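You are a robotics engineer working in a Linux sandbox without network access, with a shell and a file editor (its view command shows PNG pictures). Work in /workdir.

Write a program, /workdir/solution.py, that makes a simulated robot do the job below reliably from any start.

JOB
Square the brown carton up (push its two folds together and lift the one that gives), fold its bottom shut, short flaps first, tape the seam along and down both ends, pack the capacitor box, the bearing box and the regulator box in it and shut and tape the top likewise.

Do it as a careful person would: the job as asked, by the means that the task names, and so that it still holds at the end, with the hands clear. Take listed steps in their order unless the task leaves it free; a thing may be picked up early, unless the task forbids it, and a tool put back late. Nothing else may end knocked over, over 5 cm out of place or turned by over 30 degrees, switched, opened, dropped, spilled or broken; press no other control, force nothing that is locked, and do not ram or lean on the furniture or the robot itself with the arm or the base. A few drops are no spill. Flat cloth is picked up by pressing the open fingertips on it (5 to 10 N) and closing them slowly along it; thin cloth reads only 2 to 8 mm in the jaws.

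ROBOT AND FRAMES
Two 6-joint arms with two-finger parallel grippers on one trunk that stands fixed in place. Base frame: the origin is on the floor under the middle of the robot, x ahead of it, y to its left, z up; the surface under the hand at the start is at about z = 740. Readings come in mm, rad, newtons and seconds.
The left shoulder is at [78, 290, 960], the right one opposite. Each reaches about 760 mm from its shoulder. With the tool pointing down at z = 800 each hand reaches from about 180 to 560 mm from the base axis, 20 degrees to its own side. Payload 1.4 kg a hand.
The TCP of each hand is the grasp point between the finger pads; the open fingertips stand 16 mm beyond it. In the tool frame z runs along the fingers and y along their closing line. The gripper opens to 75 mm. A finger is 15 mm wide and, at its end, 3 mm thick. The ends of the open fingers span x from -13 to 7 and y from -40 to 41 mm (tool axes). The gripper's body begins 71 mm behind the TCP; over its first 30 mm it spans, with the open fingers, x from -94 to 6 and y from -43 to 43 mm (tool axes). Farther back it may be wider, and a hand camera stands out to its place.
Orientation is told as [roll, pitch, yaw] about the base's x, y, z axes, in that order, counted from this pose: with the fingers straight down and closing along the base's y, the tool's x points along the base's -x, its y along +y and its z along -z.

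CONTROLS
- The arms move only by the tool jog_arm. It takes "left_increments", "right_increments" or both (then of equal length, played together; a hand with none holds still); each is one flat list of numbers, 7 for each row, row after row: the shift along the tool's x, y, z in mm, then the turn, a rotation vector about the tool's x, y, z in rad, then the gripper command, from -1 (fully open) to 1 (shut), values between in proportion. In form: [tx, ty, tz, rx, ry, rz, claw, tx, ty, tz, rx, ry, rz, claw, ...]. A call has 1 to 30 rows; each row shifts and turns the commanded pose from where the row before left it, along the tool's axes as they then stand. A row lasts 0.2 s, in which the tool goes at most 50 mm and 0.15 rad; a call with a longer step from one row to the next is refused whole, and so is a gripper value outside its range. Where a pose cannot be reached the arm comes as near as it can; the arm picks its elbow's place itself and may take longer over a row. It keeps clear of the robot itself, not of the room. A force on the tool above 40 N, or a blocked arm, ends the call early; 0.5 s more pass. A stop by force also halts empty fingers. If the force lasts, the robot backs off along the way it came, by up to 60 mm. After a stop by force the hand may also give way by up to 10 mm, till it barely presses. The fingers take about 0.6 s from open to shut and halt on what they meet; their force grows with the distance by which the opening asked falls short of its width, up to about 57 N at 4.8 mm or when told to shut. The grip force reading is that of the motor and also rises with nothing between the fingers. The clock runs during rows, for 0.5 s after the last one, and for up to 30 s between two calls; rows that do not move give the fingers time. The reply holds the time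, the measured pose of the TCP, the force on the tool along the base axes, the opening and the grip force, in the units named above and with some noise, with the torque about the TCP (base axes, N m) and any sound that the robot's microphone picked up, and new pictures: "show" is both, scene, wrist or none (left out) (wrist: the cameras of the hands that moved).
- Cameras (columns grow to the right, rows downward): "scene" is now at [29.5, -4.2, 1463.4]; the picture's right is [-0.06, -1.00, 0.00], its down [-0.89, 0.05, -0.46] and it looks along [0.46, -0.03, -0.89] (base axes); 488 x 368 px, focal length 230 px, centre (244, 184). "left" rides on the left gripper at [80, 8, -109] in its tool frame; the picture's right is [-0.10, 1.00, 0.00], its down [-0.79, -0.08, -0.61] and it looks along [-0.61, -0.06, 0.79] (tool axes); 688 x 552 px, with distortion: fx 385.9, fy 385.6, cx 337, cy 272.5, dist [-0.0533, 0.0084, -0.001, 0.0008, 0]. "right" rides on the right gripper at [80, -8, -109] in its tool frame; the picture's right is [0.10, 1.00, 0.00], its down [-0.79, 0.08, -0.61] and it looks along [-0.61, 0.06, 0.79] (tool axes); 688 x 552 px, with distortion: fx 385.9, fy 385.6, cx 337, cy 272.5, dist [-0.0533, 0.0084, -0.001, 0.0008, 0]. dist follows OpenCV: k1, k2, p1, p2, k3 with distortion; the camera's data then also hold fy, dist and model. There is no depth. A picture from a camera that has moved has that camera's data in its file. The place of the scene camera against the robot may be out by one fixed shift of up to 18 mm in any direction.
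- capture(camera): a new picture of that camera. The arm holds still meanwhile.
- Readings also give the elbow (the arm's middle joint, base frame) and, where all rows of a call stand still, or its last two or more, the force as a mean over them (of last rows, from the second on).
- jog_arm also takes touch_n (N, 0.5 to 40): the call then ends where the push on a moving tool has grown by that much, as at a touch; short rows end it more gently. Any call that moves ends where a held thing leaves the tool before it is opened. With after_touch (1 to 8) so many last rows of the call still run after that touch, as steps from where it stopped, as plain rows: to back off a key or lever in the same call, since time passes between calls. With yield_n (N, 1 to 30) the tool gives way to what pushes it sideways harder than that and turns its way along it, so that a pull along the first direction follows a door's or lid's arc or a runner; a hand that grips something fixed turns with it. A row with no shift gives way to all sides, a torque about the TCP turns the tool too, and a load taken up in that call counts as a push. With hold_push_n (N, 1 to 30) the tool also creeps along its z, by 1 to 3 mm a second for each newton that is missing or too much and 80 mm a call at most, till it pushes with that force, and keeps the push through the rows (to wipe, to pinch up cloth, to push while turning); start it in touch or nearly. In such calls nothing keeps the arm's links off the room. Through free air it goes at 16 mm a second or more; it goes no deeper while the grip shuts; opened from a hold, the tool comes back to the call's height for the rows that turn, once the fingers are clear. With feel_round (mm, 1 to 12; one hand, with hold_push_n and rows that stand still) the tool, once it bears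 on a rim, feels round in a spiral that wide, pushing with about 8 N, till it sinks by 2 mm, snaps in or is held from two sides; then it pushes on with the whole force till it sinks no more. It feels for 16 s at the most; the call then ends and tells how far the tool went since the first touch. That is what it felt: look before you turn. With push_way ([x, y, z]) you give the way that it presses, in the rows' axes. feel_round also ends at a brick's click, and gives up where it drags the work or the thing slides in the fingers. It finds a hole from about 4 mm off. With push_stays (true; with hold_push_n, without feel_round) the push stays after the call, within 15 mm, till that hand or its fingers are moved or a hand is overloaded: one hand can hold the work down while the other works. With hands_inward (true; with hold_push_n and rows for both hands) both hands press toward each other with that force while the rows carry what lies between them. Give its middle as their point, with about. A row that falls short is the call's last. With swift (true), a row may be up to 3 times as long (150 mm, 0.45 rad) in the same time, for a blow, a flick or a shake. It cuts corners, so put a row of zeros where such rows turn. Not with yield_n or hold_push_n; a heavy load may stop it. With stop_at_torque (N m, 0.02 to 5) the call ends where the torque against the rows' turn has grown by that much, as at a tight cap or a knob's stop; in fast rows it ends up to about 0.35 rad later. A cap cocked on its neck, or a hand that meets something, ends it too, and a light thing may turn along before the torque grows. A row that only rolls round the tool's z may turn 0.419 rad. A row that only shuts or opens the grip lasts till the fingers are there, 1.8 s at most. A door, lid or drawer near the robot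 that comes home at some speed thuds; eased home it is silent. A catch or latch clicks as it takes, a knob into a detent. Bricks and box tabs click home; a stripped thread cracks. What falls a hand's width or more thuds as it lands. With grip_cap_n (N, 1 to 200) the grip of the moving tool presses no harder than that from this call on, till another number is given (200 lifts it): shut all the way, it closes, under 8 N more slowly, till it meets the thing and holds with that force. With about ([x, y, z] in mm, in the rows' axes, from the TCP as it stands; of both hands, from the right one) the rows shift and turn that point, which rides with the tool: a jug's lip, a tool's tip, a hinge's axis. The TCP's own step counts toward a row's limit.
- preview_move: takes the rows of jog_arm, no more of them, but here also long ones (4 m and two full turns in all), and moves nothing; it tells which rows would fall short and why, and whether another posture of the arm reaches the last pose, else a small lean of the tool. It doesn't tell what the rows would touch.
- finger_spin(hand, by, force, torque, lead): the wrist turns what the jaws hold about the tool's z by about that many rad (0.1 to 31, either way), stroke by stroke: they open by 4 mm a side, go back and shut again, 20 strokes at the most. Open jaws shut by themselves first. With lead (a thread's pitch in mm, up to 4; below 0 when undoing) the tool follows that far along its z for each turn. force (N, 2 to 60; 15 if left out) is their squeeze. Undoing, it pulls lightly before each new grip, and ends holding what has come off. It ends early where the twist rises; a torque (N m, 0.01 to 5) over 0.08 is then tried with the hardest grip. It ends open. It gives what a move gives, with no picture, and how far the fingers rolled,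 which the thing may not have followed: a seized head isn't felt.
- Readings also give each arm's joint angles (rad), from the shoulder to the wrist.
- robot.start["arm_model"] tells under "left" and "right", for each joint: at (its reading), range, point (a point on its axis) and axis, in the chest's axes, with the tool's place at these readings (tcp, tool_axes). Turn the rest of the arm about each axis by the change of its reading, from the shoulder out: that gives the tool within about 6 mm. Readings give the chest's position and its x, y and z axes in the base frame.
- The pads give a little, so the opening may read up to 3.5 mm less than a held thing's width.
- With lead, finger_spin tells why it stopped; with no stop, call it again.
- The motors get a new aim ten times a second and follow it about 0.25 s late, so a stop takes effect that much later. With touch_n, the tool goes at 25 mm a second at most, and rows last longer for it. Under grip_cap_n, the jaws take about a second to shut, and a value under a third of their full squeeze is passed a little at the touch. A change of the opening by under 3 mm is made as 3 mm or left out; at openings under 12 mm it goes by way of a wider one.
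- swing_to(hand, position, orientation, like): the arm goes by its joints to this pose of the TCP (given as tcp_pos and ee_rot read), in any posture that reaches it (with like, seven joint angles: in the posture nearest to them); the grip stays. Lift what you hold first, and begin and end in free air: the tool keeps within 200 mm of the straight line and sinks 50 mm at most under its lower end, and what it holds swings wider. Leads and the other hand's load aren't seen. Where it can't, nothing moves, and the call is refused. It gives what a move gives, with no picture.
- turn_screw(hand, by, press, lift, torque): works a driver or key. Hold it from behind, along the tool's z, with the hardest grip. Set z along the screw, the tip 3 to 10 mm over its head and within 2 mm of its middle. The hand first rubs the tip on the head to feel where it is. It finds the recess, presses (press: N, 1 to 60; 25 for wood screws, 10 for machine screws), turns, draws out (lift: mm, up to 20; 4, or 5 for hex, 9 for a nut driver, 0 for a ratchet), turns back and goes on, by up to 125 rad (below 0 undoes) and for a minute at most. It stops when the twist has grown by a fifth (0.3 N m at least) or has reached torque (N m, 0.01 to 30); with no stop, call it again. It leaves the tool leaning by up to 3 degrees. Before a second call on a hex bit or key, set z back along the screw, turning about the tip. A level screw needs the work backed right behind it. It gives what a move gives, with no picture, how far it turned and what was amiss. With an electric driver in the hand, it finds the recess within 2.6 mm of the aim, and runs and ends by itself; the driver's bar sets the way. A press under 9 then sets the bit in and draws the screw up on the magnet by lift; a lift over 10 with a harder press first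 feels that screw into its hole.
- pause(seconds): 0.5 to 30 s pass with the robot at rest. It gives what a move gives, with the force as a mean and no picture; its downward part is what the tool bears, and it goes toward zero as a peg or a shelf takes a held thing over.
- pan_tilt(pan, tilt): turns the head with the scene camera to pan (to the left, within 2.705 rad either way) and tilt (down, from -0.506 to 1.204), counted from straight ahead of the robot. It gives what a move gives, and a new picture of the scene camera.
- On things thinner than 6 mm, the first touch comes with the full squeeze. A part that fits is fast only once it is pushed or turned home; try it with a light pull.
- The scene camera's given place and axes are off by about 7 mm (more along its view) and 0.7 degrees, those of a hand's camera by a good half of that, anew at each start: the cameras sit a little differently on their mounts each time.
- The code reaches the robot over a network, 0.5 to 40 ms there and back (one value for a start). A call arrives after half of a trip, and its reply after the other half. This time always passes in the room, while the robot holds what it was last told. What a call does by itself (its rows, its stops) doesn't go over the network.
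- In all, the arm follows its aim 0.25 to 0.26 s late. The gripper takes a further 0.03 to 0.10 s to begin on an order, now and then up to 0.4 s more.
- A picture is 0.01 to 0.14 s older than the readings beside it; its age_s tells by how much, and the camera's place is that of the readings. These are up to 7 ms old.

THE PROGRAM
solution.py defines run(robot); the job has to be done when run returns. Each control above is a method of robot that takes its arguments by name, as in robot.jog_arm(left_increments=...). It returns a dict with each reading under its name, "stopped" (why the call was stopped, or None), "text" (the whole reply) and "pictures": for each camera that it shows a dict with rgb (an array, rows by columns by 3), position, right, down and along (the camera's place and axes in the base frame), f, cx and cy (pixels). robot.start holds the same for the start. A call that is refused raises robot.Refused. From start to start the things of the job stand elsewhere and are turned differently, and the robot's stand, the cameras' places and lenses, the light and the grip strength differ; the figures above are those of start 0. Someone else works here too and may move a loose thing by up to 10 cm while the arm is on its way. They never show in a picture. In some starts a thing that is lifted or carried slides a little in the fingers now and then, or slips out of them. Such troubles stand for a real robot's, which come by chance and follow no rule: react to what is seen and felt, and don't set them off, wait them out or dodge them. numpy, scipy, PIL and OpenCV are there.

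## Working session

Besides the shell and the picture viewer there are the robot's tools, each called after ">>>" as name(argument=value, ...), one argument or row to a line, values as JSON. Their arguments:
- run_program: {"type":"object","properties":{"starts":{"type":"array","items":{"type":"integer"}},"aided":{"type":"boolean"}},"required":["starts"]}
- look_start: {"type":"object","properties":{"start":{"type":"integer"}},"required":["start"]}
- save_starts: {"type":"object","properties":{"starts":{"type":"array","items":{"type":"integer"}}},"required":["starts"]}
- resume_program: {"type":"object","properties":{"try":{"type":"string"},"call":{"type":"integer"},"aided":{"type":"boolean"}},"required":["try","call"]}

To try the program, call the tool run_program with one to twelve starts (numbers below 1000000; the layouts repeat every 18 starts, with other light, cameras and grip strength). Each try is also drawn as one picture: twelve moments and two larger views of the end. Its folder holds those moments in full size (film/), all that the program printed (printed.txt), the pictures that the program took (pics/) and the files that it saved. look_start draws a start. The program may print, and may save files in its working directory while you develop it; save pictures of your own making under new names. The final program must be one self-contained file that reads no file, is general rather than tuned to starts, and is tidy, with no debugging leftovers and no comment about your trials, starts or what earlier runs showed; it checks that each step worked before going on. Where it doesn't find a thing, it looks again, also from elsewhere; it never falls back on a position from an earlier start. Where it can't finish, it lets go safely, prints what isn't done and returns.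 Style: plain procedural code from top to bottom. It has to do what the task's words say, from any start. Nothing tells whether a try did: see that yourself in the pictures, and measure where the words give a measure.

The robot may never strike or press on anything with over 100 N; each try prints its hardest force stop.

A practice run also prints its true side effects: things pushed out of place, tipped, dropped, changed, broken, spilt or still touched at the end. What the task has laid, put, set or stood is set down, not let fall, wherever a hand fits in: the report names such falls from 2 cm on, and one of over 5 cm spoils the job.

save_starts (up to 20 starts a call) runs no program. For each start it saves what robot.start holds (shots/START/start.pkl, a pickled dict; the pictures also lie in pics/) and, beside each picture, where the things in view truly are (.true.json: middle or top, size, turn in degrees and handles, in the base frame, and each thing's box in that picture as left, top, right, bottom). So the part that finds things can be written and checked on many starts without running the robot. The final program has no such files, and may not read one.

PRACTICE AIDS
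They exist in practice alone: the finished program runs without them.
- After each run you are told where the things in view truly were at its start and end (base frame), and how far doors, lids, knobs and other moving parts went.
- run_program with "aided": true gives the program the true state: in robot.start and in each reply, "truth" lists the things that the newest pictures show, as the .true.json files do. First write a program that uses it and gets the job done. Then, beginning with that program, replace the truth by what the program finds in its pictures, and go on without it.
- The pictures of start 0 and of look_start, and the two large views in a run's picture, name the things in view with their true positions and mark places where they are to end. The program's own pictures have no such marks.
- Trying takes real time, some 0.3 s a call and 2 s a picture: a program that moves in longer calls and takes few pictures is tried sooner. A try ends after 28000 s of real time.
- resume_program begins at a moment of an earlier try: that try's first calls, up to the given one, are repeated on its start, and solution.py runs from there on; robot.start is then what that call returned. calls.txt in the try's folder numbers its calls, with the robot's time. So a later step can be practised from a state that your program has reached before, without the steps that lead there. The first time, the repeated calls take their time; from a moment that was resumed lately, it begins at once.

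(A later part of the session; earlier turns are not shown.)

>>> run_program(
  starts=[48,51,54,55,57,59,60,61],
  aided=true,
)

```text
start 48: the program ran to its end; ended at 481 s after 285 calls; force stops 0; side effects: spares back bottom is still touched; spares front bottom is still touched; pk gun is still touched; picture: runs/086_start48/film.png
truly, at the start (base frame, mm): brown carton middle [437.0, -228.0, 742.0], turned -83.0 degrees; capacitor box middle [405.0, -35.0, 758.0], turned -55.0 degrees; brown carton inside top [393.0, -233.0, 818.0], turned -83.0 degrees; bearing box middle [550.0, -30.0, 754.0], turned -40.0 degrees; regulator box middle [605.0, 69.0, 762.0], turned -153.0 degrees; brown carton left bottom flap middle [349.0, -203.0, 748.0], turned to 0.0 degrees (shut 90.0, open 0.0); brown carton front bottom flap middle [349.0, -239.0, 742.0], turned to 0.0 degrees (shut 90.0, open 0.0); brown carton left wall middle [433.0, -193.0, 748.0], turned to 2.0 degrees (shut 90.0, open 0.0); brown carton back bottom flap middle [367.0, -387.0, 751.0], turned to 0.0 degrees (shut 90.0, open 0.0); brown carton back wall middle [455.0, -377.0, 751.0], turned to 178.0 degrees (shut 90.0, open 0.0); brown carton left top flap middle [517.0, -183.0, 748.0], turned to 0.0 degrees (shut 90.0, open 0.0); brown carton front top flap middle [525.0, -217.0, 742.0], turned to 0.0 degrees (shut 90.0, open 0.0); brown carton back top flap middle [543.0, -366.0, 751.0], turned to 0.0 degrees (shut 90.0, open 0.0)
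truly, at the end (base frame, mm): brown carton middle [308.0, -269.0, 866.0], turned -52.0 degrees; brown carton inside top [369.0, -222.0, 911.0], turned -52.0 degrees; brown carton front bottom flap middle [338.0, -246.0, 917.0], turned to 90.3 degrees (shut 90.0, open 0.0); brown carton back bottom flap middle [403.0, -203.0, 922.0], turned to 82.2 degrees (shut 90.0, open 0.0); red tape gun middle [502.0, -401.0, 1009.0], turned 124.0 degrees; brown carton right bottom flap middle [417.0, -282.0, 913.0], turned to 90.0 degrees (shut 90.0, open 0.0); brown carton left bottom flap middle [325.0, -167.0, 913.0], turned to 90.0 degrees (shut 90.0, open 0.0); brown carton right wall middle [439.0, -313.0, 866.0], turned to 87.7 degrees (shut 90.0, open 0.0); brown carton left wall middle [303.0, -136.0, 866.0], turned to 87.7 degrees (shut 90.0, open 0.0); brown carton front top flap middle [309.0, -268.0, 778.0], turned to 1.3 degrees (shut 90.0, open 0.0); brown carton right top flap middle [439.0, -313.0, 782.0], turned to 0.1 degrees (shut 90.0, open 0.0); brown carton left top flap middle [303.0, -136.0, 782.0], turned to 1.1 degrees (shut 90.0, open 0.0); carton leaflet middle [793.0, -204.0, 873.0], turned -89.0 degrees
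truly, parts that move: brown carton left bottom flap turns from 90 (shut) to 0 (open) degrees: 0 at the start, 0 to 172 on the way, 90 at the end; brown carton front bottom flap turns from 90 (shut) to 0 (open) degrees: 0 at the start, -9.6 to 90.3 on the way, 90.3 at the end; brown carton left wall turns from 90 (shut) to 0 (open) degrees: 2 at the start, 2 to 135 on the way, 87.7 at the end; brown carton back bottom flap turns from 90 (shut) to 0 (open) degrees: 0 at the start, -6.9 to 88.7 on the way, 82.2 at the end; brown carton back wall turns from 90 (shut) to 0 (open) degrees: 178 at the start, 45 to 178 on the way, 92.6 at the end; brown carton left top flap turns from 90 (shut) to 0 (open) degrees: 0 at the start, 0 to 3.8 on the way, 1.1 at the end; brown carton front top flap turns from 90 (shut) to 0 (open) degrees: 0 at the start, -0.1 to 8.7 on the way, 1.3 at the end; brown carton back top flap turns from 90 (shut) to 0 (open) degrees: 0 at the start, -1.1 to 0.9 on the way, 0.9 at the end

start 51: the program ran to its end; ended at 1086 s after 712 calls; force stops 1, the hardest at 40 N; side effects: none; picture: runs/086_start51/film.png
truly, at the start (base frame, mm): brown carton middle [350.0, 5.0, 742.0], turned -85.0 degrees; capacitor box middle [532.0, 264.0, 758.0], turned 0.0 degrees; brown carton inside top [306.0, 2.0, 818.0], turned -85.0 degrees; bearing box middle [614.0, 100.0, 754.0], turned 90.0 degrees; regulator box middle [438.0, 223.0, 762.0], turned 109.0 degrees; brown carton back wall middle [362.0, -144.0, 751.0], turned to 178.0 degrees (shut 90.0, open 0.0); brown carton back bottom flap middle [274.0, -151.0, 751.0], turned to 0.0 degrees (shut 90.0, open 0.0); brown carton front bottom flap middle [262.0, -2.0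, 742.0], turned to 0.0 degrees (shut 90.0, open 0.0); brown carton back top flap middle [451.0, -137.0, 751.0], turned to 0.0 degrees (shut 90.0, open 0.0); brown carton left wall middle [348.0, 40.0, 748.0], turned to 2.0 degrees (shut 90.0, open 0.0); brown carton left bottom flap middle [263.0, 33.0, 748.0], turned to 0.0 degrees (shut 90.0, open 0.0); brown carton front top flap middle [439.0, 12.0, 742.0], turned to 0.0 degrees (shut 90.0, open 0.0); brown carton left top flap middle [432.0, 47.0, 748.0], turned to 0.0 degrees (shut 90.0, open 0.0)
truly, at the end (base frame, mm): regulator box middle [434.0, -67.0, 770.0], turned 92.0 degrees; red tape gun middle [533.0, -507.0, 769.0], turned 30.0 degrees; brown carton left top flap middle [428.0, 4.0, 838.0], turned to 94.6 degrees (shut 90.0, open 0.0)
truly, parts that move: brown carton back wall turns from 90 (shut) to 0 (open) degrees: 178 at the start, 45 to 178 on the way, 92.6 at the end; brown carton back bottom flap turns from 90 (shut) to 0 (open) degrees: 0 at the start, -5.4 to 90.3 on the way, 90.1 at the end; brown carton front bottom flap turns from 90 (shut) to 0 (open) degrees: 0 at the start, -7.6 to 88 on the way, 88 at the end; brown carton back top flap turns from 90 (shut) to 0 (open) degrees: 0 at the start, -3.2 to 90.5 on the way, 90.4 at the end; brown carton left wall turns from 90 (shut) to 0 (open) degrees: 2 at the start, 2 to 135 on the way, 87.4 at the end; brown carton left bottom flap turns from 90 (shut) to 0 (open) degrees: 0 at the start, 0 to 172 on the way, 89.7 at the end; brown carton front top flap turns from 90 (shut) to 0 (open) degrees: 0 at the start, -5.4 to 90.4 on the way, 90.4 at the end; brown carton left top flap turns from 90 (shut) to 0 (open) degrees: 0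 at the start, 0 to 172 on the way, 94.6 at the end

start 54: the program ran to its end; ended at 523 s after 344 calls; force stops 0; side effects: none; picture: runs/086_start54/film.png
truly, at the start (base frame, mm): brown carton middle [332.0, -89.0, 742.0], turned -85.0 degrees; capacitor box middle [369.0, 84.0, 758.0], turned -72.0 degrees; brown carton inside top [288.0, -93.0, 818.0], turned -85.0 degrees; bearing box middle [536.0, 183.0, 754.0], turned 44.0 degrees; regulator box middle [416.0, 187.0, 762.0], turned 102.0 degrees; brown carton front bottom flap middle [244.0, -97.0, 742.0], turned to 0.0 degrees (shut 90.0, open 0.0); brown carton left wall middle [329.0, -54.0, 748.0], turned to 2.0 degrees (shut 90.0, open 0.0); brown carton left bottom flap middle [245.0, -62.0, 748.0], turned to 0.0 degrees (shut 90.0, open 0.0); brown carton back wall middle [346.0, -238.0, 751.0], turned to 178.0 degrees (shut 90.0, open 0.0); brown carton back bottom flap middle [257.0, -246.0, 751.0], turned to 0.0 degrees (shut 90.0, open 0.0); brown carton front top flap middle [421.0, -81.0, 742.0], turned to 0.0 degrees (shut 90.0, open 0.0); brown carton left top flap middle [414.0, -46.0, 748.0], turned to 0.0 degrees (shut 90.0, open 0.0); brown carton back top flap middle [434.0, -230.0, 751.0], turned to 0.0 degrees (shut 90.0, open 0.0); red tape gun middle [426.0, -434.0, 769.0], turned 14.0 degrees
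truly, at the end (base frame, mm): brown carton middle [414.0, -316.0, 866.0], turned -27.0 degrees; capacitor box middle [384.0, 320.0, 758.0], turned 4.0 degrees; brown carton inside top [449.0, -247.0, 911.0], turned -27.0 degrees; bearing box middle [278.0, 393.0, 754.0], turned 5.0 degrees; regulator box middle [283.0, 279.0, 762.0], turned -176.0 degrees; red tape gun middle [375.0, -553.0, 769.0], turned 27.0 degrees; brown carton front bottom flap middle [431.0, -282.0, 917.0], turned to 90.1 degrees (shut 90.0, open 0.0); brown carton left bottom flap middle [385.0, -217.0, 910.0], turned to 94.6 degrees (shut 90.0, open 0.0); brown carton front top flap middle [414.0, -316.0, 778.0], turned to 0.5 degrees (shut 90.0, open 0.0); brown carton left wall middle [352.0, -198.0, 866.0], turned to 87.4 degrees (shut 90.0, open 0.0); brown carton right bottom flap middle [518.0, -281.0, 913.0], turned to 90.0 degrees (shut 90.0, open 0.0); brown carton back bottom flap middle [472.0, -216.0, 917.0], turned to 90.3 degrees (shut 90.0, open 0.0); brown carton left top flap middle [352.0, -199.0, 782.0], turned to 1.1 degrees (shut 90.0, open 0.0); brown carton right wall middle [551.0, -299.0, 866.0], turned to 87.4 degrees (shut 90.0, open 0.0)
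truly, parts that move: brown carton front bottom flap turns from 90 (shut) to 0 (open) degrees: 0 at the start, -5.4 to 90.1 on the way, 90.1 at the end; brown carton left wall turns from 90 (shut) to 0 (open) degrees: 2 at the start, 2 to 135 on the way, 87.4 at the end; brown carton left bottom flap turns from 90 (shut) to 0 (open) degrees: 0 at the start, -1 to 172 on the way, 94.6 at the end; brown carton back wall turns from 90 (shut) to 0 (open) degrees: 178 at the start, 45 to 178 on the way, 92.6 at the end; brown carton back bottom flap turns from 90 (shut) to 0 (open) degrees: 0 at the start, -5.3 to 90.3 on the way, 90.3 at the end; brown carton front top flap turns from 90 (shut) to 0 (open) degrees: 0 at the start, -1.1 to 1.7 on the way, 0.5 at the end; brown carton left top flap turns from 90 (shut) to 0 (open) degrees: 0 at the start, 0 to 1.3 on the way, 1.1 at the end; brown carton back top flap turns from 90 (shut) to 0 (open) degrees: 0 at the start, 0 to 10.2 on the way, 1.2 at the end

start 55: the program ran to its end; ended at 491 s after 303 calls; force stops 0; side effects: spares back bottom is still touched; spares front bottom is still touched; pk gun is still touched; picture: runs/086_start55/film.png
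truly, at the start (base frame, mm): brown carton middle [445.0, -152.0, 742.0], turned -88.0 degrees; capacitor box middle [353.0, 257.0, 758.0], turned 151.0 degrees; brown carton inside top [401.0, -153.0, 818.0], turned -88.0 degrees; bearing box middle [486.0, 185.0, 754.0], turned -122.0 degrees; regulator box middle [378.0, 42.0, 762.0], turned 155.0 degrees; brown carton back bottom flap middle [361.0, -304.0, 751.0], turned to 0.0 degrees (shut 90.0, open 0.0); brown carton front bottom flap middle [356.0, -155.0, 742.0], turned to 0.0 degrees (shut 90.0, open 0.0); brown carton left bottom flap middle [359.0, -119.0, 748.0], turned to 0.0 degrees (shut 90.0, open 0.0); brown carton back wall middle [450.0, -301.0, 751.0], turned to 178.0 degrees (shut 90.0, open 0.0); brown carton left wall middle [444.0, -116.0, 748.0], turned to 2.0 degrees (shut 90.0, open 0.0); brown carton back top flap middle [539.0, -298.0, 751.0], turned to 0.0 degrees (shut 90.0, open 0.0); brown carton front top flap middle [534.0, -149.0, 742.0], turned to 0.0 degrees (shut 90.0, open 0.0); brown carton left top flap middle [529.0, -114.0, 748.0], turned to 0.0 degrees (shut 90.0, open 0.0); red tape gun middle [467.0, -522.0, 769.0], turned 9.0 degrees
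truly, at the end (base frame, mm): brown carton middle [322.0, -274.0, 866.0], turned -48.0 degrees; brown carton inside top [379.0, -224.0, 911.0], turned -48.0 degrees; bearing box middle [278.0, 393.0, 754.0], turned -1.0 degrees; regulator box middle [383.0, 322.0, 762.0], turned 178.0 degrees; brown carton front bottom flap middle [350.0, -249.0, 917.0], turned to 90.3 degrees (shut 90.0, open 0.0); brown carton back bottom flap middle [413.0, -203.0, 920.0], turned to 85.9 degrees (shut 90.0, open 0.0); red tape gun middle [517.0, -393.0, 991.0], turned 121.0 degrees; brown carton right bottom flap middle [432.0, -280.0, 908.0], turned to 97.3 degrees (shut 90.0, open 0.0); brown carton left bottom flap middle [331.0, -172.0, 913.0], turned to 90.0 degrees (shut 90.0, open 0.0); brown carton back wall middle [441.0, -178.0, 866.0], turned to 92.6 degrees (shut 90.0, open 0.0); brown carton right wall middle [456.0, -310.0, 866.0], turned to 87.4 degrees (shut 90.0, open 0.0); brown carton left wall middle [307.0, -142.0, 866.0], turned to 87.4 degrees (shut 90.0, open 0.0); brown carton front top flap middle [322.0, -274.0, 778.0], turned to 1.0 degrees (shut 90.0, open 0.0); brown carton right top flap middle [455.0, -310.0, 782.0], turned to 0.0 degrees (shut 90.0, open 0.0); brown carton left top flap middle [308.0, -143.0, 782.0], turned to 1.2 degrees (shut 90.0, open 0.0)
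truly, parts that move: brown carton back bottom flap turns from 90 (shut) to 0 (open) degrees: 0 at the start, -5.6 to 88.2 on the way, 85.9 at the end; brown carton front bottom flap turns from 90 (shut) to 0 (open) degrees: 0 at the start, -8.4 to 90.3 on the way, 90.3 at the end; brown carton left bottom flap turns from 90 (shut) to 0 (open) degrees: 0 at the start, 0 to 165.8 on the way, 90 at the end; brown carton back wall turns from 90 (shut) to 0 (open) degrees: 178 at the start, 45 to 178 on the way, 92.6 at the end; brown carton left wall turns from 90 (shut) to 0 (open) degrees: 2 at the start, 2 to 135 on the way, 87.4 at the end; brown carton back top flap turns from 90 (shut) to 0 (open) degrees: 0 at the start, -0.5 to 0.5 on the way, 0.3 at the end; brown carton front top flap turns from 90 (shut) to 0 (open) degrees: 0 at the start, -0.6 to 5.3 on the way, 1 at the end; brown carton left top flap turns from 90 (shut) to 0 (open) degrees: 0 at the start, 0 to 3 on the way, 1.2 at the end

start 57: the program ran to its end; ended at 470 s after 280 calls; force stops 0; side effects: spares back bottom is still touched; spares front bottom is still touched; pk gun is still touched; picture: runs/086_start57/film.png
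truly, at the start (base frame, mm): brown carton middle [525.0, -205.0, 742.0], turned -103.0 degrees; capacitor box middle [516.0, -5.0, 758.0], turned 11.0 degrees; brown carton inside top [482.0, -195.0, 818.0], turned -103.0 degrees; bearing box middle [303.0, -87.0, 754.0], turned 14.0 degrees; regulator box middle [454.0, 195.0, 762.0], turned -26.0 degrees; brown carton back bottom flap middle [405.0, -331.0, 751.0], turned to 0.0 degrees (shut 90.0, open 0.0); brown carton right bottom flap middle [400.0, -366.0, 744.0], turned to -0.0 degrees (shut 90.0, open 0.0); brown carton front bottom flap middle [439.0, -185.0, 742.0], turned to 0.0 degrees (shut 90.0, open 0.0); brown carton left bottom flap middle [451.0, -152.0, 748.0], turned to 0.0 degrees (shut 90.0, open 0.0); brown carton back wall middle [491.0, -351.0, 751.0], turned to 178.0 degrees (shut 90.0, open 0.0); brown carton left wall middle [533.0, -171.0, 748.0], turned to 2.0 degrees (shut 90.0, open 0.0); brown carton back top flap middle [578.0, -372.0, 751.0], turned to 0.0 degrees (shut 90.0, open 0.0); brown carton front top flap middle [612.0, -226.0, 742.0], turned to 0.0 degrees (shut 90.0, open 0.0); brown carton left top flap middle [616.0, -191.0, 748.0], turned to 0.0 degrees (shut 90.0, open 0.0); red tape gun middle [472.0, -609.0, 769.0], turned -7.0 degrees
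truly, at the end (base frame, mm): brown carton middle [316.0, -270.0, 866.0], turned -54.0 degrees; brown carton inside top [378.0, -225.0, 911.0], turned -54.0 degrees; brown carton back bottom flap middle [413.0, -208.0, 917.0], turned to 90.3 degrees (shut 90.0, open 0.0); brown carton front bottom flap middle [347.0, -248.0, 919.0], turned to 87.5 degrees (shut 90.0, open 0.0); red tape gun middle [502.0, -396.0, 1003.0], turned 128.0 degrees; brown carton right bottom flap middle [424.0, -286.0, 913.0], turned to 90.0 degrees (shut 90.0, open 0.0); brown carton left bottom flap middle [335.0, -169.0, 910.0], turned to 94.8 degrees (shut 90.0, open 0.0); brown carton back wall middle [444.0, -185.0, 866.0], turned to 92.6 degrees (shut 90.0, open 0.0); brown carton right wall middle [445.0, -318.0, 866.0], turned to 87.4 degrees (shut 90.0, open 0.0); brown carton left wall middle [314.0, -137.0, 866.0], turned to 87.4 degrees (shut 90.0, open 0.0); brown carton front top flap middle [316.0, -270.0, 778.0], turned to 0.9 degrees (shut 90.0, open 0.0); brown carton right top flap middle [445.0, -318.0, 782.0], turned to 0.0 degrees (shut 90.0, open 0.0); brown carton left top flap middle [314.0, -137.0, 782.0], turned to -0.0 degrees (shut 90.0, open 0.0); carton leaflet middle [847.0, -215.0, 873.0], turned -88.0 degrees
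truly, parts that move: brown carton back bottom flap turns from 90 (shut) to 0 (open) degrees: 0 at the start, -4.7 to 90.3 on the way, 90.3 at the end; brown carton right bottom flap turns from 90 (shut) to 0 (open) degrees: -0 at the start, -0 to 155 on the way, 90 at the end; brown carton front bottom flap turns from 90 (shut) to 0 (open) degrees: 0 at the start, -5.6 to 88.1 on the way, 87.5 at the end; brown carton left bottom flap turns from 90 (shut) to 0 (open) degrees: 0 at the start, 0 to 172 on the way, 94.8 at the end; brown carton back wall turns from 90 (shut) to 0 (open) degrees: 178 at the start, 45.6 to 178 on the way, 92.6 at the end; brown carton left wall turns from 90 (shut) to 0 (open) degrees: 2 at the start, 2 to 134.4 on the way, 87.4 at the end; brown carton back top flap turns from 90 (shut) to 0 (open) degrees: 0 at the start, 0 to 4.6 on the way, 0.8 at the end; brown carton front top flap turns from 90 (shut) to 0 (open) degrees: 0 at the start, -0.3 to 1.7 on the way, 0.9 at the end

start 59: the program ran to its end; ended at 886 s after 585 calls; force stops 0; side effects: none; picture: runs/086_start59/film.png
truly, at the start (base frame, mm): brown carton middle [459.0, -12.0, 742.0], turned -102.0 degrees; capacitor box middle [323.0, 314.0, 758.0], turned -18.0 degrees; brown carton inside top [415.0, -3.0, 818.0], turned -102.0 degrees; bearing box middle [310.0, 151.0, 754.0], turned 96.0 degrees; regulator box middle [514.0, 247.0, 762.0], turned 131.0 degrees; brown carton back bottom flap middle [342.0, -141.0, 751.0], turned to 0.0 degrees (shut 90.0, open 0.0); brown carton front bottom flap middle [372.0, 5.0, 742.0], turned to 0.0 degrees (shut 90.0, open 0.0); brown carton left bottom flap middle [383.0, 39.0, 748.0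], turned to 0.0 degrees (shut 90.0, open 0.0); brown carton back wall middle [429.0, -159.0, 751.0], turned to 178.0 degrees (shut 90.0, open 0.0); brown carton left wall middle [466.0, 22.0, 748.0], turned to 2.0 degrees (shut 90.0, open 0.0); brown carton back top flap middle [516.0, -177.0, 751.0], turned to 0.0 degrees (shut 90.0, open 0.0); brown carton front top flap middle [546.0, -30.0, 742.0], turned to 0.0 degrees (shut 90.0, open 0.0); brown carton left top flap middle [549.0, 5.0, 748.0], turned to 0.0 degrees (shut 90.0, open 0.0)
truly, at the end (base frame, mm): brown carton middle [515.0, -62.0, 792.0], turned -87.0 degrees; capacitor box middle [492.0, -62.0, 763.0], turned -85.0 degrees; regulator box middle [441.0, -67.0, 768.0], turned 98.0 degrees; red tape gun middle [515.0, -471.0, 769.0], turned 10.0 degrees; brown carton left top flap middle [436.0, 4.0, 834.0], turned to 97.2 degrees (shut 90.0, open 0.0); brown carton right wall middle [444.0, -181.0, 792.0], turned to 87.4 degrees (shut 90.0, open 0.0)
truly, parts that move: brown carton back bottom flap turns from 90 (shut) to 0 (open) degrees: 0 at the start, -6.1 to 90.5 on the way, 90 at the end; brown carton front bottom flap turns from 90 (shut) to 0 (open) degrees: 0 at the start, -2.8 to 90.5 on the way, 90 at the end; brown carton left bottom flap turns from 90 (shut) to 0 (open) degrees: 0 at the start, 0 to 172 on the way, 89.9 at the end; brown carton back wall turns from 90 (shut) to 0 (open) degrees: 178 at the start, 46.3 to 178 on the way, 92.6 at the end; brown carton left wall turns from 90 (shut) to 0 (open) degrees: 2 at the start, 2 to 133.7 on the way, 87.4 at the end; brown carton back top flap turns from 90 (shut) to 0 (open) degrees: 0 at the start, -3.3 to 90.5 on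 the way, 90.4 at the end; brown carton front top flap turns from 90 (shut) to 0 (open) degrees: 0 at the start, -6.2 to 90.5 on the way, 90.5 at the end; brown carton left top flap turns from 90 (shut) to 0 (open) degrees: 0 at the start, 0 to 172 on the way, 97.2 at the end

start 60: the program ran to its end; ended at 930 s after 604 calls; force stops 0; side effects: none; picture: runs/086_start60/film.png
truly, at the start (base frame, mm): brown carton middle [375.0, -150.0, 742.0], turned -81.0 degrees; capacitor box middle [348.0, 160.0, 758.0], turned -73.0 degrees; brown carton inside top [331.0, -157.0, 818.0], turned -81.0 degrees; bearing box middle [414.0, 45.0, 754.0], turned 22.0 degrees; regulator box middle [502.0, 148.0, 762.0], turned 177.0 degrees; brown carton left bottom flap middle [285.0, -129.0, 748.0], turned to 0.0 degrees (shut 90.0, open 0.0); brown carton front bottom flap middle [287.0, -164.0, 742.0], turned to 0.0 degrees (shut 90.0, open 0.0); brown carton left wall middle [369.0, -115.0, 748.0], turned to 2.0 degrees (shut 90.0, open 0.0); brown carton back bottom flap middle [311.0, -312.0, 751.0], turned to 0.0 degrees (shut 90.0, open 0.0); brown carton back wall middle [399.0, -298.0, 751.0], turned to 178.0 degrees (shut 90.0, open 0.0); brown carton left top flap middle [453.0, -101.0, 748.0], turned to 0.0 degrees (shut 90.0, open 0.0); brown carton front top flap middle [463.0, -135.0, 742.0], turned to 0.0 degrees (shut 90.0, open 0.0); brown carton back top flap middle [487.0, -283.0, 751.0], turned to 0.0 degrees (shut 90.0, open 0.0)
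truly, at the end (base frame, mm): brown carton left wall middle [435.0, 40.0, 792.0], turned to 87.4 degrees (shut 90.0, open 0.0); red tape gun middle [540.0, -597.0, 769.0], turned 16.0 degrees; brown carton left top flap middle [438.0, 2.0, 837.0], turned to 93.3 degrees (shut 90.0, open 0.0)
truly, parts that move: brown carton left bottom flap turns from 90 (shut) to 0 (open) degrees: 0 at the start, 0 to 172 on the way, 89.7 at the end; brown carton front bottom flap turns from 90 (shut) to 0 (open) degrees: 0 at the start, -9.3 to 90.3 on the way, 90.1 at the end; brown carton left wall turns from 90 (shut) to 0 (open) degrees: 2 at the start, 2 to 135 on the way, 87.4 at the end; brown carton back bottom flap turns from 90 (shut) to 0 (open) degrees: 0 at the start, -5.6 to 90.3 on the way, 90.1 at the end; brown carton back wall turns from 90 (shut) to 0 (open) degrees: 178 at the start, 45 to 178 on the way, 92.6 at the end; brown carton left top flap turns from 90 (shut) to 0 (open) degrees: 0 at the start, 0 to 172 on the way, 93.3 at the end; brown carton front top flap turns from 90 (shut) to 0 (open) degrees: 0 at the start, -6 to 90.4 on the way, 90.4 at the end; brown carton back top flap turns from 90 (shut) to 0 (open) degrees: 0 at the start, -6.4 to 90.3 on the way, 90.3 at the end

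start 61: the program ran to its end; ended at 954 s after 635 calls; force stops 0; side effects: none; picture: runs/086_start61/film.png
truly, at the start (base frame, mm): brown carton middle [340.0, -215.0, 742.0], turned -99.0 degrees; capacitor box middle [398.0, 137.0, 758.0], turned -139.0 degrees; brown carton inside top [296.0, -208.0, 818.0], turned -99.0 degrees; bearing box middle [274.0, 27.0, 754.0], turned -77.0 degrees; regulator box middle [506.0, 126.0, 762.0], turned 81.0 degrees; brown carton left wall middle [346.0, -180.0, 748.0], turned to 2.0 degrees (shut 90.0, open 0.0); brown carton front bottom flap middle [253.0, -200.0, 742.0], turned to 0.0 degrees (shut 90.0, open 0.0); brown carton left bottom flap middle [262.0, -166.0, 748.0], turned to 0.0 degrees (shut 90.0, open 0.0); brown carton back wall middle [316.0, -363.0, 751.0], turned to 178.0 degrees (shut 90.0, open 0.0); brown carton back bottom flap middle [228.0, -348.0, 751.0], turned to 0.0 degrees (shut 90.0, open 0.0); brown carton front top flap middle [428.0, -229.0, 742.0], turned to 0.0 degrees (shut 90.0, open 0.0); brown carton left top flap middle [430.0, -194.0, 748.0], turned to 0.0 degrees (shut 90.0, open 0.0); brown carton back top flap middle [404.0, -377.0, 751.0], turned to 0.0 degrees (shut 90.0, open 0.0); red tape gun middle [354.0, -616.0, 769.0], turned 10.0 degrees; carton leaflet middle [719.0, -250.0, 873.0], turned -90.0 degrees
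truly, at the end (base frame, mm): brown carton middle [509.0, -61.0, 792.0], turned -86.0 degrees; red tape gun middle [354.0, -622.0, 769.0], turned 8.0 degrees; brown carton left wall middle [426.0, 42.0, 792.0], turned to 87.4 degrees (shut 90.0, open 0.0); brown carton left top flap middle [430.0, 4.0, 836.0], turned to 94.4 degrees (shut 90.0, open 0.0)
truly, parts that move: brown carton left wall turns from 90 (shut) to 0 (open) degrees: 2 at the start, 2 to 134.6 on the way, 87.4 at the end; brown carton front bottom flap turns from 90 (shut) to 0 (open) degrees: 0 at the start, -4.2 to 90.4 on the way, 90.1 at the end; brown carton left bottom flap turns from 90 (shut) to 0 (open) degrees: 0 at the start, 0 to 172 on the way, 89.8 at the end; brown carton back wall turns from 90 (shut) to 0 (open) degrees: 178 at the start, 45.4 to 178 on the way, 92.6 at the end; brown carton back bottom flap turns from 90 (shut) to 0 (open) degrees: 0 at the start, -5.6 to 90.5 on the way, 90.2 at the end; brown carton front top flap turns from 90 (shut) to 0 (open) degrees: 0 at the start, -5.6 to 90.4 on the way, 90.4 at the end; brown carton left top flap turns from 90 (shut) to 0 (open) degrees: 0 at the start, 0 to 172 on the way, 94.4 at the end; brown carton back top flap turns from 90 (shut) to 0 (open) degrees: 0 at the start, -4.4 to 90.5 on the way, 90.4 at the end
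```

```bash
cd /workdir/src; ../s 086; python3 /tmp/st.py 86
```

```text
#### 086_start48
 v capacitor box 38 f386 [-8 14 3] (75, 36, 36)
 190 !! the far end wall was missed | w=87 bb=89 bf=90 bl=90 br=90 [363 -223 866] yaw -56
 238 !! the far end wall was missed | w=87 bb=82 bf=90 bl=90 br=90 [373 -230 866] yaw -52
 285 !! the far end wall was missed | w=88 bb=82 bf=90 bl=90 br=90 [371 -224 866] yaw -52
require:319 < feel_far_wall:1307 < start_tape:1321 < tape_seam:1410 < attempt:1534 RuntimeError('the far end wall was missed')
 285 failed | w=88 bb=82 bf=90 bl=90 br=90 [371 -224 866] yaw -52
#### 086_start51
 260 !! the tape did not take | w=87 bb=37 bf=46 bl=100 br=88 [377 -265 871] yaw -59 tilt [0 -87 -3]
 325 tape [32 31 30 32 33 31 31 32 31 31 56 29 22] [386 -256]
 347 tape [3 -1 -2 -1 -1 -3 -1 -4 -2 -1 7 -1 -2] [441 -68]
 ## 403 ['the left forearm leant on something, up to 4 N']
 ## 408 ['the left forearm leant on something, up to 5 N']
 ## 418 ['stopped in row 3 (left hand): the force on the tool passed its limit at 40 N (the readings are from after the stop); the commanded pose is now the measured one']
 418 !! a move was stopped (stopped in row 3 (left hand): the force on the tool passed its limit at 40 N (the readings are from after the stop); the commanded pose is now the measured one) |
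 535 !! what was held slipped out of the fingers | w=87 tf=48 tl=95 tr=95 [429 -261 795] yaw -59 tilt [-0 88 -2] cap [-7 -29 -53] -0/4 reg [-4 -24 -2] 2/4
 ## 593 ['heard: snap, rip']
 603 !! the roller caught on the carton's edge | w=87 tb=47 tf=49 tl=95 tr=113 [397 -265 795] yaw -51 tilt [-0 88 2]
 620 !! the long flaps did not shut | w=87 tb=47 tf=57 tl=95 tr=95 [390 -270 795] yaw -48 tilt [-0 88 2]
 ## 645 ['heard: snap, rip']
 688 tape [33 33 30 32 31 31 30 29 31 30 32 24 22] [387 -272]
 702 == put the tape gun back t=1070 real=1393 | w=87 tl=95 [430 -70 794] yaw -88
 712 == end t=1086 real=1409 | w=87 tl=95 [430 -70 794] yaw -88
#### 086_start54
 226 !! the far end wall was missed | w=87 bb=90 bf=88 bl=95 br=90 [381 -224 866] yaw -58
 ## 291 ['heard: snap, rip']
 327 tape [31 31 31 31 31 3 1 3 31 31 42 21 30] [451 -249]
 327 !! the tape does not run from end to end | w=87 bb=90 bf=90 bl=95 br=90 [451 -249 866] yaw -27
 344 !! the left hand cannot reach [323 -181 972] | w=87 bb=90 bf=90 bl=95 br=90 [451 -249 866] yaw -27
leaned_into_reach:144 < poker:804 < station:916 < lead_carton:920 < slide_carton:930 < tape_seam:1407 < attempt:1534 RuntimeError('the left hand cannot reach [323 -181 972]')
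 344 failed | w=87 bb=90 bf=90 bl=95 br=90 [451 -249 866] yaw -27
#### 086_start55
 212 !! the far end wall was missed | w=88 bb=88 bf=90 bl=90 br=97 [382 -228 866] yaw -51
 258 !! the far end wall was missed | w=88 bb=87 bf=90 bl=90 br=97 [378 -221 866] yaw -50
 303 !! the far end wall was missed | w=87 bb=86 bf=90 bl=90 br=97 [381 -226 866] yaw -49
require:319 < feel_far_wall:1307 < start_tape:1321 < tape_seam:1410 < attempt:1534 RuntimeError('the far end wall was missed')
 303 failed | w=87 bb=86 bf=90 bl=90 br=97 [381 -226 866] yaw -49
#### 086_start57
 186 !! the far end wall was missed | w=87 bb=90 bf=88 bl=95 br=90 [386 -231 866] yaw -56
 232 !! the far end wall was missed | w=87 bb=90 bf=87 bl=95 br=90 [380 -228 866] yaw -55
 280 !! the far end wall was missed | w=87 bb=90 bf=88 bl=95 br=90 [380 -228 866] yaw -54
require:319 < feel_far_wall:1307 < start_tape:1321 < tape_seam:1410 < attempt:1534 RuntimeError('the far end wall was missed')
 280 failed | w=87 bb=90 bf=88 bl=95 br=90 [380 -228 866] yaw -54
#### 086_start59
 207 !! the far end wall was missed | w=87 bb=90 bf=90 bl=100 br=98 [397 -216 866] yaw -53
 299 tape [33 31 30 31 32 31 30 31 31 31 34 21 23] [415 -250]
 321 tape [1 -1 -1 -2 -3 -1 -0 -2 -2 -0 1 9 3] [446 -75]
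 ## 350 ['the left forearm leant on something, up to 4 N']
 ## 515 ['heard: snap, rip']
 ## 554 ['heard: snap, rip']
 561 tape [31 30 29 28 29 31 30 30 29 29 30 19 21] [423 -251]
 575 == put the tape gun back t=871 real=1127 | w=87 tl=97 [438 -69 792] yaw -87
 585 == end t=886 real=1138 | w=87 tl=97 [438 -69 792] yaw -87
#### 086_start60
 214 !! the far end wall was missed | w=87 bb=89 bf=90 bl=90 br=90 [397 -227 866] yaw -55
 303 tape [31 32 32 31 33 32 31 31 30 30 41 29 26] [418 -256]
 325 tape [1 -0 -1 -1 -1 -1 -1 -1 -1 0 3 7 -1] [449 -72]
 371 !! the bearing box was missed | w=87 [358 -16 792] yaw -86 cap [-3 -28 -50] 4/3
 ## 534 ['heard: snap, rip']
 ## 573 ['heard: snap, rip, snap, rip, snap, rip, snap, rip']
 580 tape [31 31 29 30 30 31 30 31 31 29 30 24 23] [421 -263]
 594 == put the tape gun back t=914 real=1112 | w=87 tl=93 [437 -72 792] yaw -89
 604 == end t=930 real=1124 | w=87 tl=93 [437 -72 792] yaw -89
#### 086_start61
 v regulator box 25 f386 [4 -25 -1] (70, 50, 45)
 29 !! the regulator box was missed | w=2 [328 -289 746] yaw -99
 v bearing box 50 f386 [-1 -17 -1] (50, 40, 28)
 227 !! the far end wall was missed | w=87 bb=90 bf=90 bl=90 br=99 [395 -222 866] yaw -54
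 318 tape [31 31 32 30 31 32 32 33 29 28 38 27 25] [406 -255]
 340 tape [1 -0 -2 -3 -1 -2 1 -1 -3 0 0 1 5] [441 -75]
 ## 356 ["left hand out of reach, approached as far as the arm can: row 3 (row 3: the arm would meet the robot's body; short by 4.0 mm and 0.035 rad)"]
 356 !! a move fell short | w=87 br=96 [361 -19 792] yaw -89
 ## 372 ["left hand out of reach, approached as far as the arm can: row 3 (row 3: the arm would meet the robot's body; short by 5.0 mm and 0.035 rad)"]
 372 !! a move fell short | w=87 br=96 [361 -19 792] yaw -89
 ## 433 ['the left forearm leant on something, up to 4 N']
 ## 562 ['heard: snap, rip']
 ## 603 ['heard: snap, rip, snap, rip, snap, rip']
 611 tape [32 31 30 32 28 30 29 28 29 28 32 23 24] [418 -258]
 625 == put the tape gun back t=938 real=1126 | w=87 tl=94 [433 -69 792] yaw -86
 635 == end t=954 real=1138 | w=87 tl=94 [433 -69 792] yaw -86
086 48 188 corner    -    lat far  -0/ -1 35:    -    -52:    -    -68:    -    -102:    -    wall [] snap []
086 48 233 corner    -    lat far   5/  1 35:    -    -52:    -    -68:    -    -102:    -    wall [] snap []
086 48 281 corner    -    lat far   4/  3 35:    -    -52:    -    -68:    -    -102:    -    wall [] snap []
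086 51 249 corner    -    lat far   3/ -2 35:    -    -52:    -    -68:    -    -102:    -    wall [] snap []
086 51 280 corner    -    lat far   3/ -2 35:   8/ -3 -52:   6/ -8 -68:   8/ -5 -102:   3/ -9 wall [-15, -14, -12, -1, 0] snap []
086 51 590 corner    -    lat far   5/ -2 35:    -    -52:    -    -68:    -    -102:    -    wall [] snap [593, 594]
086 51 640 corner    -    lat far   4/  4 35:   3/ -0 -52:   5/ -1 -68:   3/ -5 -102:   0/ -7 wall [-12, -9, 1, 5, 4] snap [645]
086 54 223 corner    -    lat far   6/ -1 35:    -    -52:    -    -68:    -    -102:    -    wall [] snap []
086 54 269 corner    -    lat far   8/ -0 35:  18/ 15 -52:   8/ 11 -68:  14/ 11 -102:   4/  1 wall [-5, -2, 4, 11, 11] snap [291]
086 55 210 corner    -    lat far -12/  2 35:    -    -52:    -    -68:    -    -102:    -    wall [] snap []
086 55 255 corner    -    lat far -14/ -0 35:    -    -52:    -    -68:    -    -102:    -    wall [] snap []
086 55 301 corner    -    lat far -14/  1 35:    -    -52:    -    -68:    -    -102:    -    wall [] snap []
086 57 184 corner    -    lat far  -2/  1 35:    -    -52:    -    -68:    -    -102:    -    wall [] snap []
086 57 229 corner    -    lat far  -0/  1 35:    -    -52:    -    -68:    -    -102:    -    wall [] snap []
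086 57 276 corner    -    lat far  -2/ -0 35:    -    -52:    -    -68:    -    -102:    -    wall [] snap []
086 59 205 corner    -    lat far -10/ -8 35:    -    -52:    -    -68:    -    -102:    -    wall [] snap []
086 59 250 corner    -    lat far  -3/  0 35:  -7/ -7 -52:  -1/-10 -68:  -9/ -9 -102:  -4/ -1 wall [-4, -2, 1, 14, 11] snap []
086 59 512 corner    -    lat far  -4/  1 35:  -5/ -5 -52:  -1/ -9 -68:  -6/ -5 -102:   1/  2 wall [3, 7, 14, 15] snap [515, 516, 555]
086 60 208 corner    -    lat far  -6/ -3 35:    -    -52:    -    -68:    -    -102:    -    wall [] snap []
086 60 257 corner    -    lat far  -4/  0 35:  -2/  4 -52:  -3/  2 -68:   3/  6 -102: -10/ -7 wall [-5, -5, 8, 4] snap []
086 60 528 corner    -    lat far  -3/ -1 35:  -4/ -3 -52:  -1/ -1 -68:  -1/ -2 -102:  -2/ -5 wall [-17, -14, -10, 9, 6, 7, 3] snap [534]
086 61 225 corner    -    lat far -10/ -7 35:    -    -52:    -    -68:    -    -102:    -    wall [] snap []
086 61 270 corner    -    lat far  -3/  2 35:  -5/ -3 -52:  -1/ -2 -68:  -7/  2 -102:   7/ 17 wall [5, 6, 11, 19, 20, 23, 24] snap []
086 61 559 corner    -    lat far  -5/ -1 35:  -5/ -3 -52:  -1/ -5 -68:  -7/ -0 -102: -10/ -3 wall [-15, -13, -11, 14, 13, 8, 10, 7] snap [562, 563, 605]
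```

```bash
cd /workdir/src; grep -n '^def \|^STEPS' c_job.py | tr '\n' ';'; echo; sed -n '/^def gun_pose/,/^def lay_on_side/p' c_job.py | head -5
```

```text
5:def carton_walls():;14:def box_grasp(name):;32:def above(hand, pose, height):;36:def draw_nearer(name):;49:def take_box(name):;71:def release_box(spare):;76:def stock_place():;85:def stock_box():;101:def boxes_in_the_way(leeway=0):;107:def clear_work_place():;117:def carton_axes():;123:def poker(hand, point, along, lean, force=0 * Z):;129:def at_folds(middle, along, spare, height, force=0.0, press=0.0):;135:def together(*stations):;139:def slide_flat():;154:def square_up():;195:def stand_up(stance, goal, yaw):;232:def lead_carton(path, step, twist=0.0):;249:def slide_carton(site):;258:def carton_near(site, limit):;265:def rim_height():;270:def long_hinge(side):;277:def hold_near_flap(holder):;296:def fold_short_flap(holder, pusher, tilt):;344:def fold_short_flaps():;357:def crease_long_flap(name):;390:def gun_grasp(place, yaw):;394:def gun_near(place, yaw):;398:def lead_gun(path):;411:def shift_gun(goal, goal_yaw):;427:def roll_gun_over():;438:def tip_gun():;454:def bring_gun(site):;471:def carrying_gun(pose, force=0 * Z):;479:def gun_aim(roller, along, lean, force=0 * Z):;487:def gun_waiting(height=45):;491:def gun_spheres(pose):;497:def gun_rising(pose):;512:def take_gun():;527:def rest_gun():;540:def return_gun():;546:def seam_top():;550:def roller_at():;556:def roll(*stations):;576:def press_flaps():;595:def sight_gun():;607:def sight_roller():;626:def feel_far_wall():;633:def start_tape():;664:def hold_far_edge():;674:def finish_tape():;697:def cut_tape():;705:def tape_shown():;715:def withdraw_gun():;723:def tape_seam():;746:def lay_on_side():;758:def in_carton(aside, height):;765:def lower_box(aside, level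):;774:def pack_box(name, side):;805:def shutting(side):;815:STEPS = [("find the things", survey),;829:def let_go():;852:def attempt(step, *arguments):;865:def begin(robot):;
```

```bash
cd /workdir/src; sed -n '471,745p' c_job.py
```

```text
def carrying_gun(pose, force=0 * Z):
    """The aim that holds the gun at the hand's pose and presses its roller with a force."""
    G = pose[1] @ state["gun in hand"][1].T
    origin = pose[0] - G @ state["gun in hand"][0]
    moment = np.cross(G @ (ROLLER - GUN_BALANCE), force) / 1000
    return loaded("right", pose, GUN_WEIGHT * Z + force, origin + G @ GUN_BALANCE, moment)


def gun_aim(roller, along, lean, force=0 * Z):
    """The aim for the gun upright on its roller, with its handle leaning against the carton's direction."""
    down = blend(-Z, along, lean)
    G = axes(np.cross(down, blend(along, Z, lean)), down)
    tip, R = state["gun in hand"]
    return carrying_gun((roller + G @ (tip - ROLLER), G @ R), force)


def gun_waiting(height=45):
    return gun_aim(vec(450, -485, TABLE + height), turn(rad(-70) * Z) @ X, 0)


def gun_spheres(pose):
    spheres = np.array([(33 + 30 * np.cos(angle), 7.5 + 30 * np.sin(angle), 0, 30) for angle in np.arange(8) * np.pi / 4]
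                       + [(x, y, z, 13) for x, y in ((141, -50), (125, -24)) for z in (-17, 17)])
    return np.c_[pose[0] + (spheres[:, :3] - GUN_GRASP[0]) @ GUN_GRASP[1] @ pose[1].T, spheres[:, 3]]


def gun_rising(pose):
    """Aims that turn the gun from lying to upright, no higher than it takes to clear table and carton."""
    carton, aims = state["carton"], []
    bulk = LENGTH + 10, WIDTH + 10, rim_height() - TABLE + FLAP * np.cos(rad(min(carton["flaps"].values())))
    start, end = (solve_arm("right", aim)[0] for aim in (carrying_gun(shifted(pose, 50 * Z)), gun_waiting()))
    for q in np.linspace(start, end, 11)[1:-1]:
        aim = arm_chain("right", q)[-1]
        for lift in range(0, 260, 10):
            spheres = gun_spheres(shifted(aim, (lift - 40) * Z))
            if (spheres[:, 2] - spheres[:, 3]).min() > TABLE + 25 and clearance(spheres, carton["at"], carton["yaw"], bulk) > 30:
                break
        aims.append(shifted(aim, lift * Z))
    return [carrying_gun(shifted(pose, 50 * Z))] + aims + [gun_waiting()]


def take_gun():
    if "right" in state["holding"]:
        return
    bring_gun(GUN_REST)
    pose = gun_grasp(state["gun"][0], heading(state["gun"][1]))
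    move({"right": route("right", shifted(pose, 100 * Z)) + [shifted(pose, 70 * Z)]}, opening=60)
    pose = shifted(pose, gun_offset())
    move({"right": [shifted(pose, 55 * Z), pose]}, step=20)
    settle("right", pose)
    take_hold("right", "tape gun's handle", 23)
    state["gun in hand"] = GUN_GRASP
    note("gun held")
    move({"right": [carrying_gun(shifted(pose, 10 * Z))] + gun_rising(pose)}, step=30)


def rest_gun():
    if "right" in state["holding"]:
        pose = gun_grasp(*GUN_REST)
        state["gun in hand"] = GUN_GRASP
        move({"right": gun_rising(pose)[::-1]}, step=30)
        move({"right": [carrying_gun(shifted(pose, 20 * Z)), pose]}, step=12)
        grip("right", 60)
        del state["gun in hand"]
        move({"right": [shifted(pose, 100 * Z)]})
        step_aside("right")
    bring_gun(GUN_REST)


def return_gun():
    bring_gun(state["gun home"])


# ---------------------------------------------------------------- taping

def seam_top():
    return state["carton"]["at"] + (rim_height() + BOARD / 2 - TABLE) * Z


def roller_at():
    """Where the readings put the roller: along the seam, across it and above it."""
    (tip, R), (grasp, Q) = pose_of("right"), state["gun in hand"]
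    return turn(-state["carton"]["yaw"] * Z) @ (tip + R @ Q.T @ (ROLLER - grasp) - seam_top())


def roll(*stations):
    """Runs the roller through stations: place along the seam, height over it, lean, and the push both ways.

    The left hand holds the carton against the push. The roller is steered back onto the last station in those directions in which it does not bear on the carton.
    """
    along, (place, height, _, push, press) = carton_axes()[0], stations[-1]
    goal, free = vec(place, 0, height), vec(not push and not press, 0.5 if push else 1, not press)
    frame, heard = turn(state["carton"]["yaw"] * Z), ""
    for way in (stations, stations[-1:], stations[-1:]):
        heard += move({"right": [gun_aim(seam_top() + frame @ (state["steering"] + (place, 0, height)), along, lean,
                                         push * along - press * Z) for place, height, lean, push, press in way],
                       "left": [loaded("left", state["hold"], -13 * Z - 0.8 * push * along) for *_, push, _ in way]}, step=10)
        error = free * (goal - roller_at())
        state["steering"] = np.clip(state["steering"] + 0.7 * error, -35, 35)
        note("roll", np.round(stations[-1]), state["steering"].round(), heard)
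        if abs(error).max() < 5:
            break
    return heard


def press_flaps():
    """Comes down astride both long flaps with the open left hand and holds them shut."""
    carton, (along, across) = state["carton"], carton_axes()
    spot = seam_top() - 40 * along
    R = above("left", (spot, axes(along - Z, -along)), 70)[1]
    move({"left": route("left", (spot - 90 * along + 100 * Z, R)) + [(spot + 70 * Z, R)]}, opening=75)
    confirm_carton()
    shift, twist = carton_offset("left")
    spot += shift - shift @ along * along
    R = turn(turn_between(np.eye(3), twist) @ along * along) @ R
    state["hold"] = spot, R

    # The jaws close as the flaps go down, so that the fingertips need not slide on them.
    for height, force, opening in ((66, 0, 75), (40, 3, 75), (33, 5.5, 66), (22, 8, 58), (0, 13, 50)):
        move({"left": [loaded("left", (spot + height * Z, R), force * (0.1 * along - Z))]}, step=12, opening=opening)
    note("pressed", turn(-carton["yaw"] * Z) @ (pose_of("left")[0] - spot))
    require(abs(vec(across, Z) @ (pose_of("left")[0] - spot)).max() < 13, "the long flaps did not shut")


def sight_gun():
    """Measures in one picture where the carton is and how the gun sits in the fingers."""
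    view, (tip, R) = look("scene"), pose_of("right")
    G = R @ state["gun in hand"][1].T
    shift, twist, share = displacement(view, gun_shape(view, tip - G @ GUN_GRASP[0], G), tip)
    require(share > 0.25, "the tape gun is not seen in the hand")
    G = twist @ G
    state["gun in hand"] = GUN_GRASP[0] - G.T @ shift, G.T @ R
    state["carton"].update(carton_in(view, flaps=SHUT) or {})
    note("sighted", share)


def sight_roller():
    """Measures where the roller is on the half-taped seam, and moves the carton's place to match."""
    view, carton, (tip, R), (grasp, Q) = look("scene"), state["carton"], pose_of("right"), state["gun in hand"]
    top = seam_top()[2]
    strip = prism(itertools.product((-60, LENGTH / 2 + BOARD), (-24, 24)), top, top)

    def shape(numbers):
        x, y, yaw = numbers[:3]
        G = turn(numbers[5:]) @ R @ Q.T
        return (carton_shape(carton, (x, y, yaw, carton["skew"])) + [("tape", strip @ turn(yaw * Z).T + (x, y, 0))]
                + gun_shape(view, vec(*numbers[3:5], top + 12) - G @ ROLLER, G))

    guess = vec(*carton["at"][:2], carton["yaw"], *(tip + R @ Q.T @ (ROLLER - grasp))[:2], 0, 0, 0)
    numbers = fit(view, shape, guess, (7, 7, 0.04, 7, 7, 0.06, 0.06, 0.06), 0.0005)[0]
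    seen = vec(*numbers[3:5] - numbers[:2], 0) @ turn(numbers[2] * Z)
    note("sighted", "roller", seen[:2].round(), roller_at()[:2].round())
    carton["at"] = carton["at"] + np.clip(roller_at() - seen, -20, 20)[:2] @ carton_axes()


def feel_far_wall():
    """Corrects the carton's place by the roller that bears on its far end wall."""
    error = roller_at()[0] - 121
    require(abs(error) < 30, "the far end wall was missed")
    state["carton"]["at"] = state["carton"]["at"] + error * carton_axes()[0]


def start_tape():
    """Sticks the tape low on the far end wall and rolls it up and onto the seam."""
    (along, _), top = carton_axes(), seam_top()
    move({"right": [gun_waiting(top[2] - TABLE), gun_aim(top + 160 * along + 5 * Z, along, -8)]})
    sight_gun()
    state["steering"] = np.zeros(3)
    roll((155, -58, -10, 0, 0))
    first = roll((135, -58, -10, 0, 0), (120, -58, -10, -3.5, 0))
    feel_far_wall()
    first += roll((121, -58, -10, -6, 0), (121, -50, -10, -6, 0), (121, -40, -10, -6, 0))
    feel_far_wall()
    heard = roll((121, -30, -9, -6, 0), (121, -20, -7, -6, 0), (121, -18, -6, -2, 0))

    # The roller climbs in small steps till it slips in over the corner, and then dabs its way over the flaps' ends.
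    for height in range(-12, 31, 6):
        heard += roll((117 - height / 3, height, -4, -1.8, 0))
        if roller_at()[0] < 100:
            break
    require(roller_at()[0] < 100, "a long flap stands up")
    require("rip" in first + heard, "the tape did not take")
    level = roller_at()[2]
    for place in (99, 86):
        heard += roll((place, level + 2, -3, 0, 0), (place, level - 3, -3, 0, 6))
    level = roller_at()[2]
    heard += roll((70, level, -1, -1, 7))
    require(roller_at()[0] < 95, "the roller caught on the carton's edge")
    heard += roll((50, level, 0, -1, 8), (35, level, 0, -1, 10))
    state["carton"]["flaps"].update(SHUT)
    return heard


def hold_far_edge():
    (along, across), top = carton_axes(), seam_top()
    hold = top - 65 * along + 55 * across, axes(blend(blend(along, -across, 47), -Z, 25), -Z) @ turn(rad(-70) * Z)
    now = pose_of("left")
    move({"left": [now, shifted(now, 30 * Z - 20 * along)]})
    move({"left": route("left", shifted(hold, 25 * Z))}, opening=0)
    move({"left": [hold, loaded("left", hold, -13 * Z)]}, step=15)
    state["hold"] = hold


def finish_tape():
    """Rolls on along the seam, leans the blade clear, feels for the near edge and rolls down the wall."""
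    level, heard = roller_at()[2] + 3, ""
    for place, lean, pull in ((0, 4, -1), (-30, 9, -1), (-52, 14, -0.5), (-58, 28, 0), (-63, 41, 0), (-68, 54, 0)):
        heard += roll((place, level, lean, pull, 7))
    sight_roller()
    level = roller_at()[2]
    for place in np.linspace(roller_at()[0], -102, 4)[1:]:
        heard += roll((place, level, 54, 0, 8))
    level = roller_at()[2]
    for place in np.arange(-108, -150, -8):
        heard += roll((place, level, 54, 0, 5))
        if roller_at()[2] < level - 8:
            break
    wall = roller_at()[0] + 3
    require(-160 < wall < -95, "the near end wall was missed")
    heard += roll((wall - 2, level - 16, 57, 0, 0), (wall - 2, level - 29, 60, 0, 0))
    for depth, push in ((29, 3), (31, 7), (44, 7)):
        heard += roll((roller_at()[0] + 2, level - depth, 60, push, 0))
    roll((roller_at()[0] + 2, level - 58, 60, 7, 0))
    return heard


def cut_tape():
    """Tips the blade against the wall."""
    wall, _, height = roller_at()
    cut = any("snap" in roll((wall, height - (60 - lean) / 3, lean, 4, 0)) for lean in (44, 36, 28, 20, 12))
    roll((wall - 35, -45, 25, 0, 0), (wall - 35, 50, 25, 0, 0))
    return cut


def tape_shown():
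    """The share of the seam and of the near end's upper part on which the head camera sees tape."""
    view, (along, across), top = look("scene"), carton_axes(), seam_top()
    line = vec(*[top + place * along for place in range(-100, 101, 20)],
               *[top - (LENGTH / 2 + BOARD) * along - depth * Z for depth in (15, 30)])
    tape, card = (sample(view, view["hsv"][..., 1], line - offset * across) for offset in (0, 50))
    note("tape", (100 * (tape - card)).round())
    return np.mean(tape - card > 0.1)


def withdraw_gun():
    (along, _), top = carton_axes(), seam_top()
    if roller_at()[1] > -100:
        move({"right": [gun_aim(top + max(roller_at()[0], 0) * along + 60 * Z, along, 10), gun_waiting(top[2] + 60 - TABLE)]})
    move({"right": [gun_waiting()]})
    restore_aim("right")


def tape_seam():
    """Holds the long flaps shut and runs the tape up the far end, along the seam and down the near end."""
    look_at_carton()
    if not carton_near(TAPE_SITE, 25):
        step_aside("left")
        rest_gun()
        slide_carton(TAPE_SITE)
    take_gun()
    press_flaps()
    heard = start_tape()
    hold_far_edge()
    heard += finish_tape()
    cut = cut_tape()
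    withdraw_gun()
    now = pose_of("left")
    move({"left": [now, shifted(now, 50 * Z - 30 * carton_axes()[0])]})
    step_aside("left")
    look_at_carton()
    require(tape_shown() == 1 and cut and "snap" not in heard, "the tape does not run from end to end")


# ---------------------------------------------------------------- turning over and packing
```

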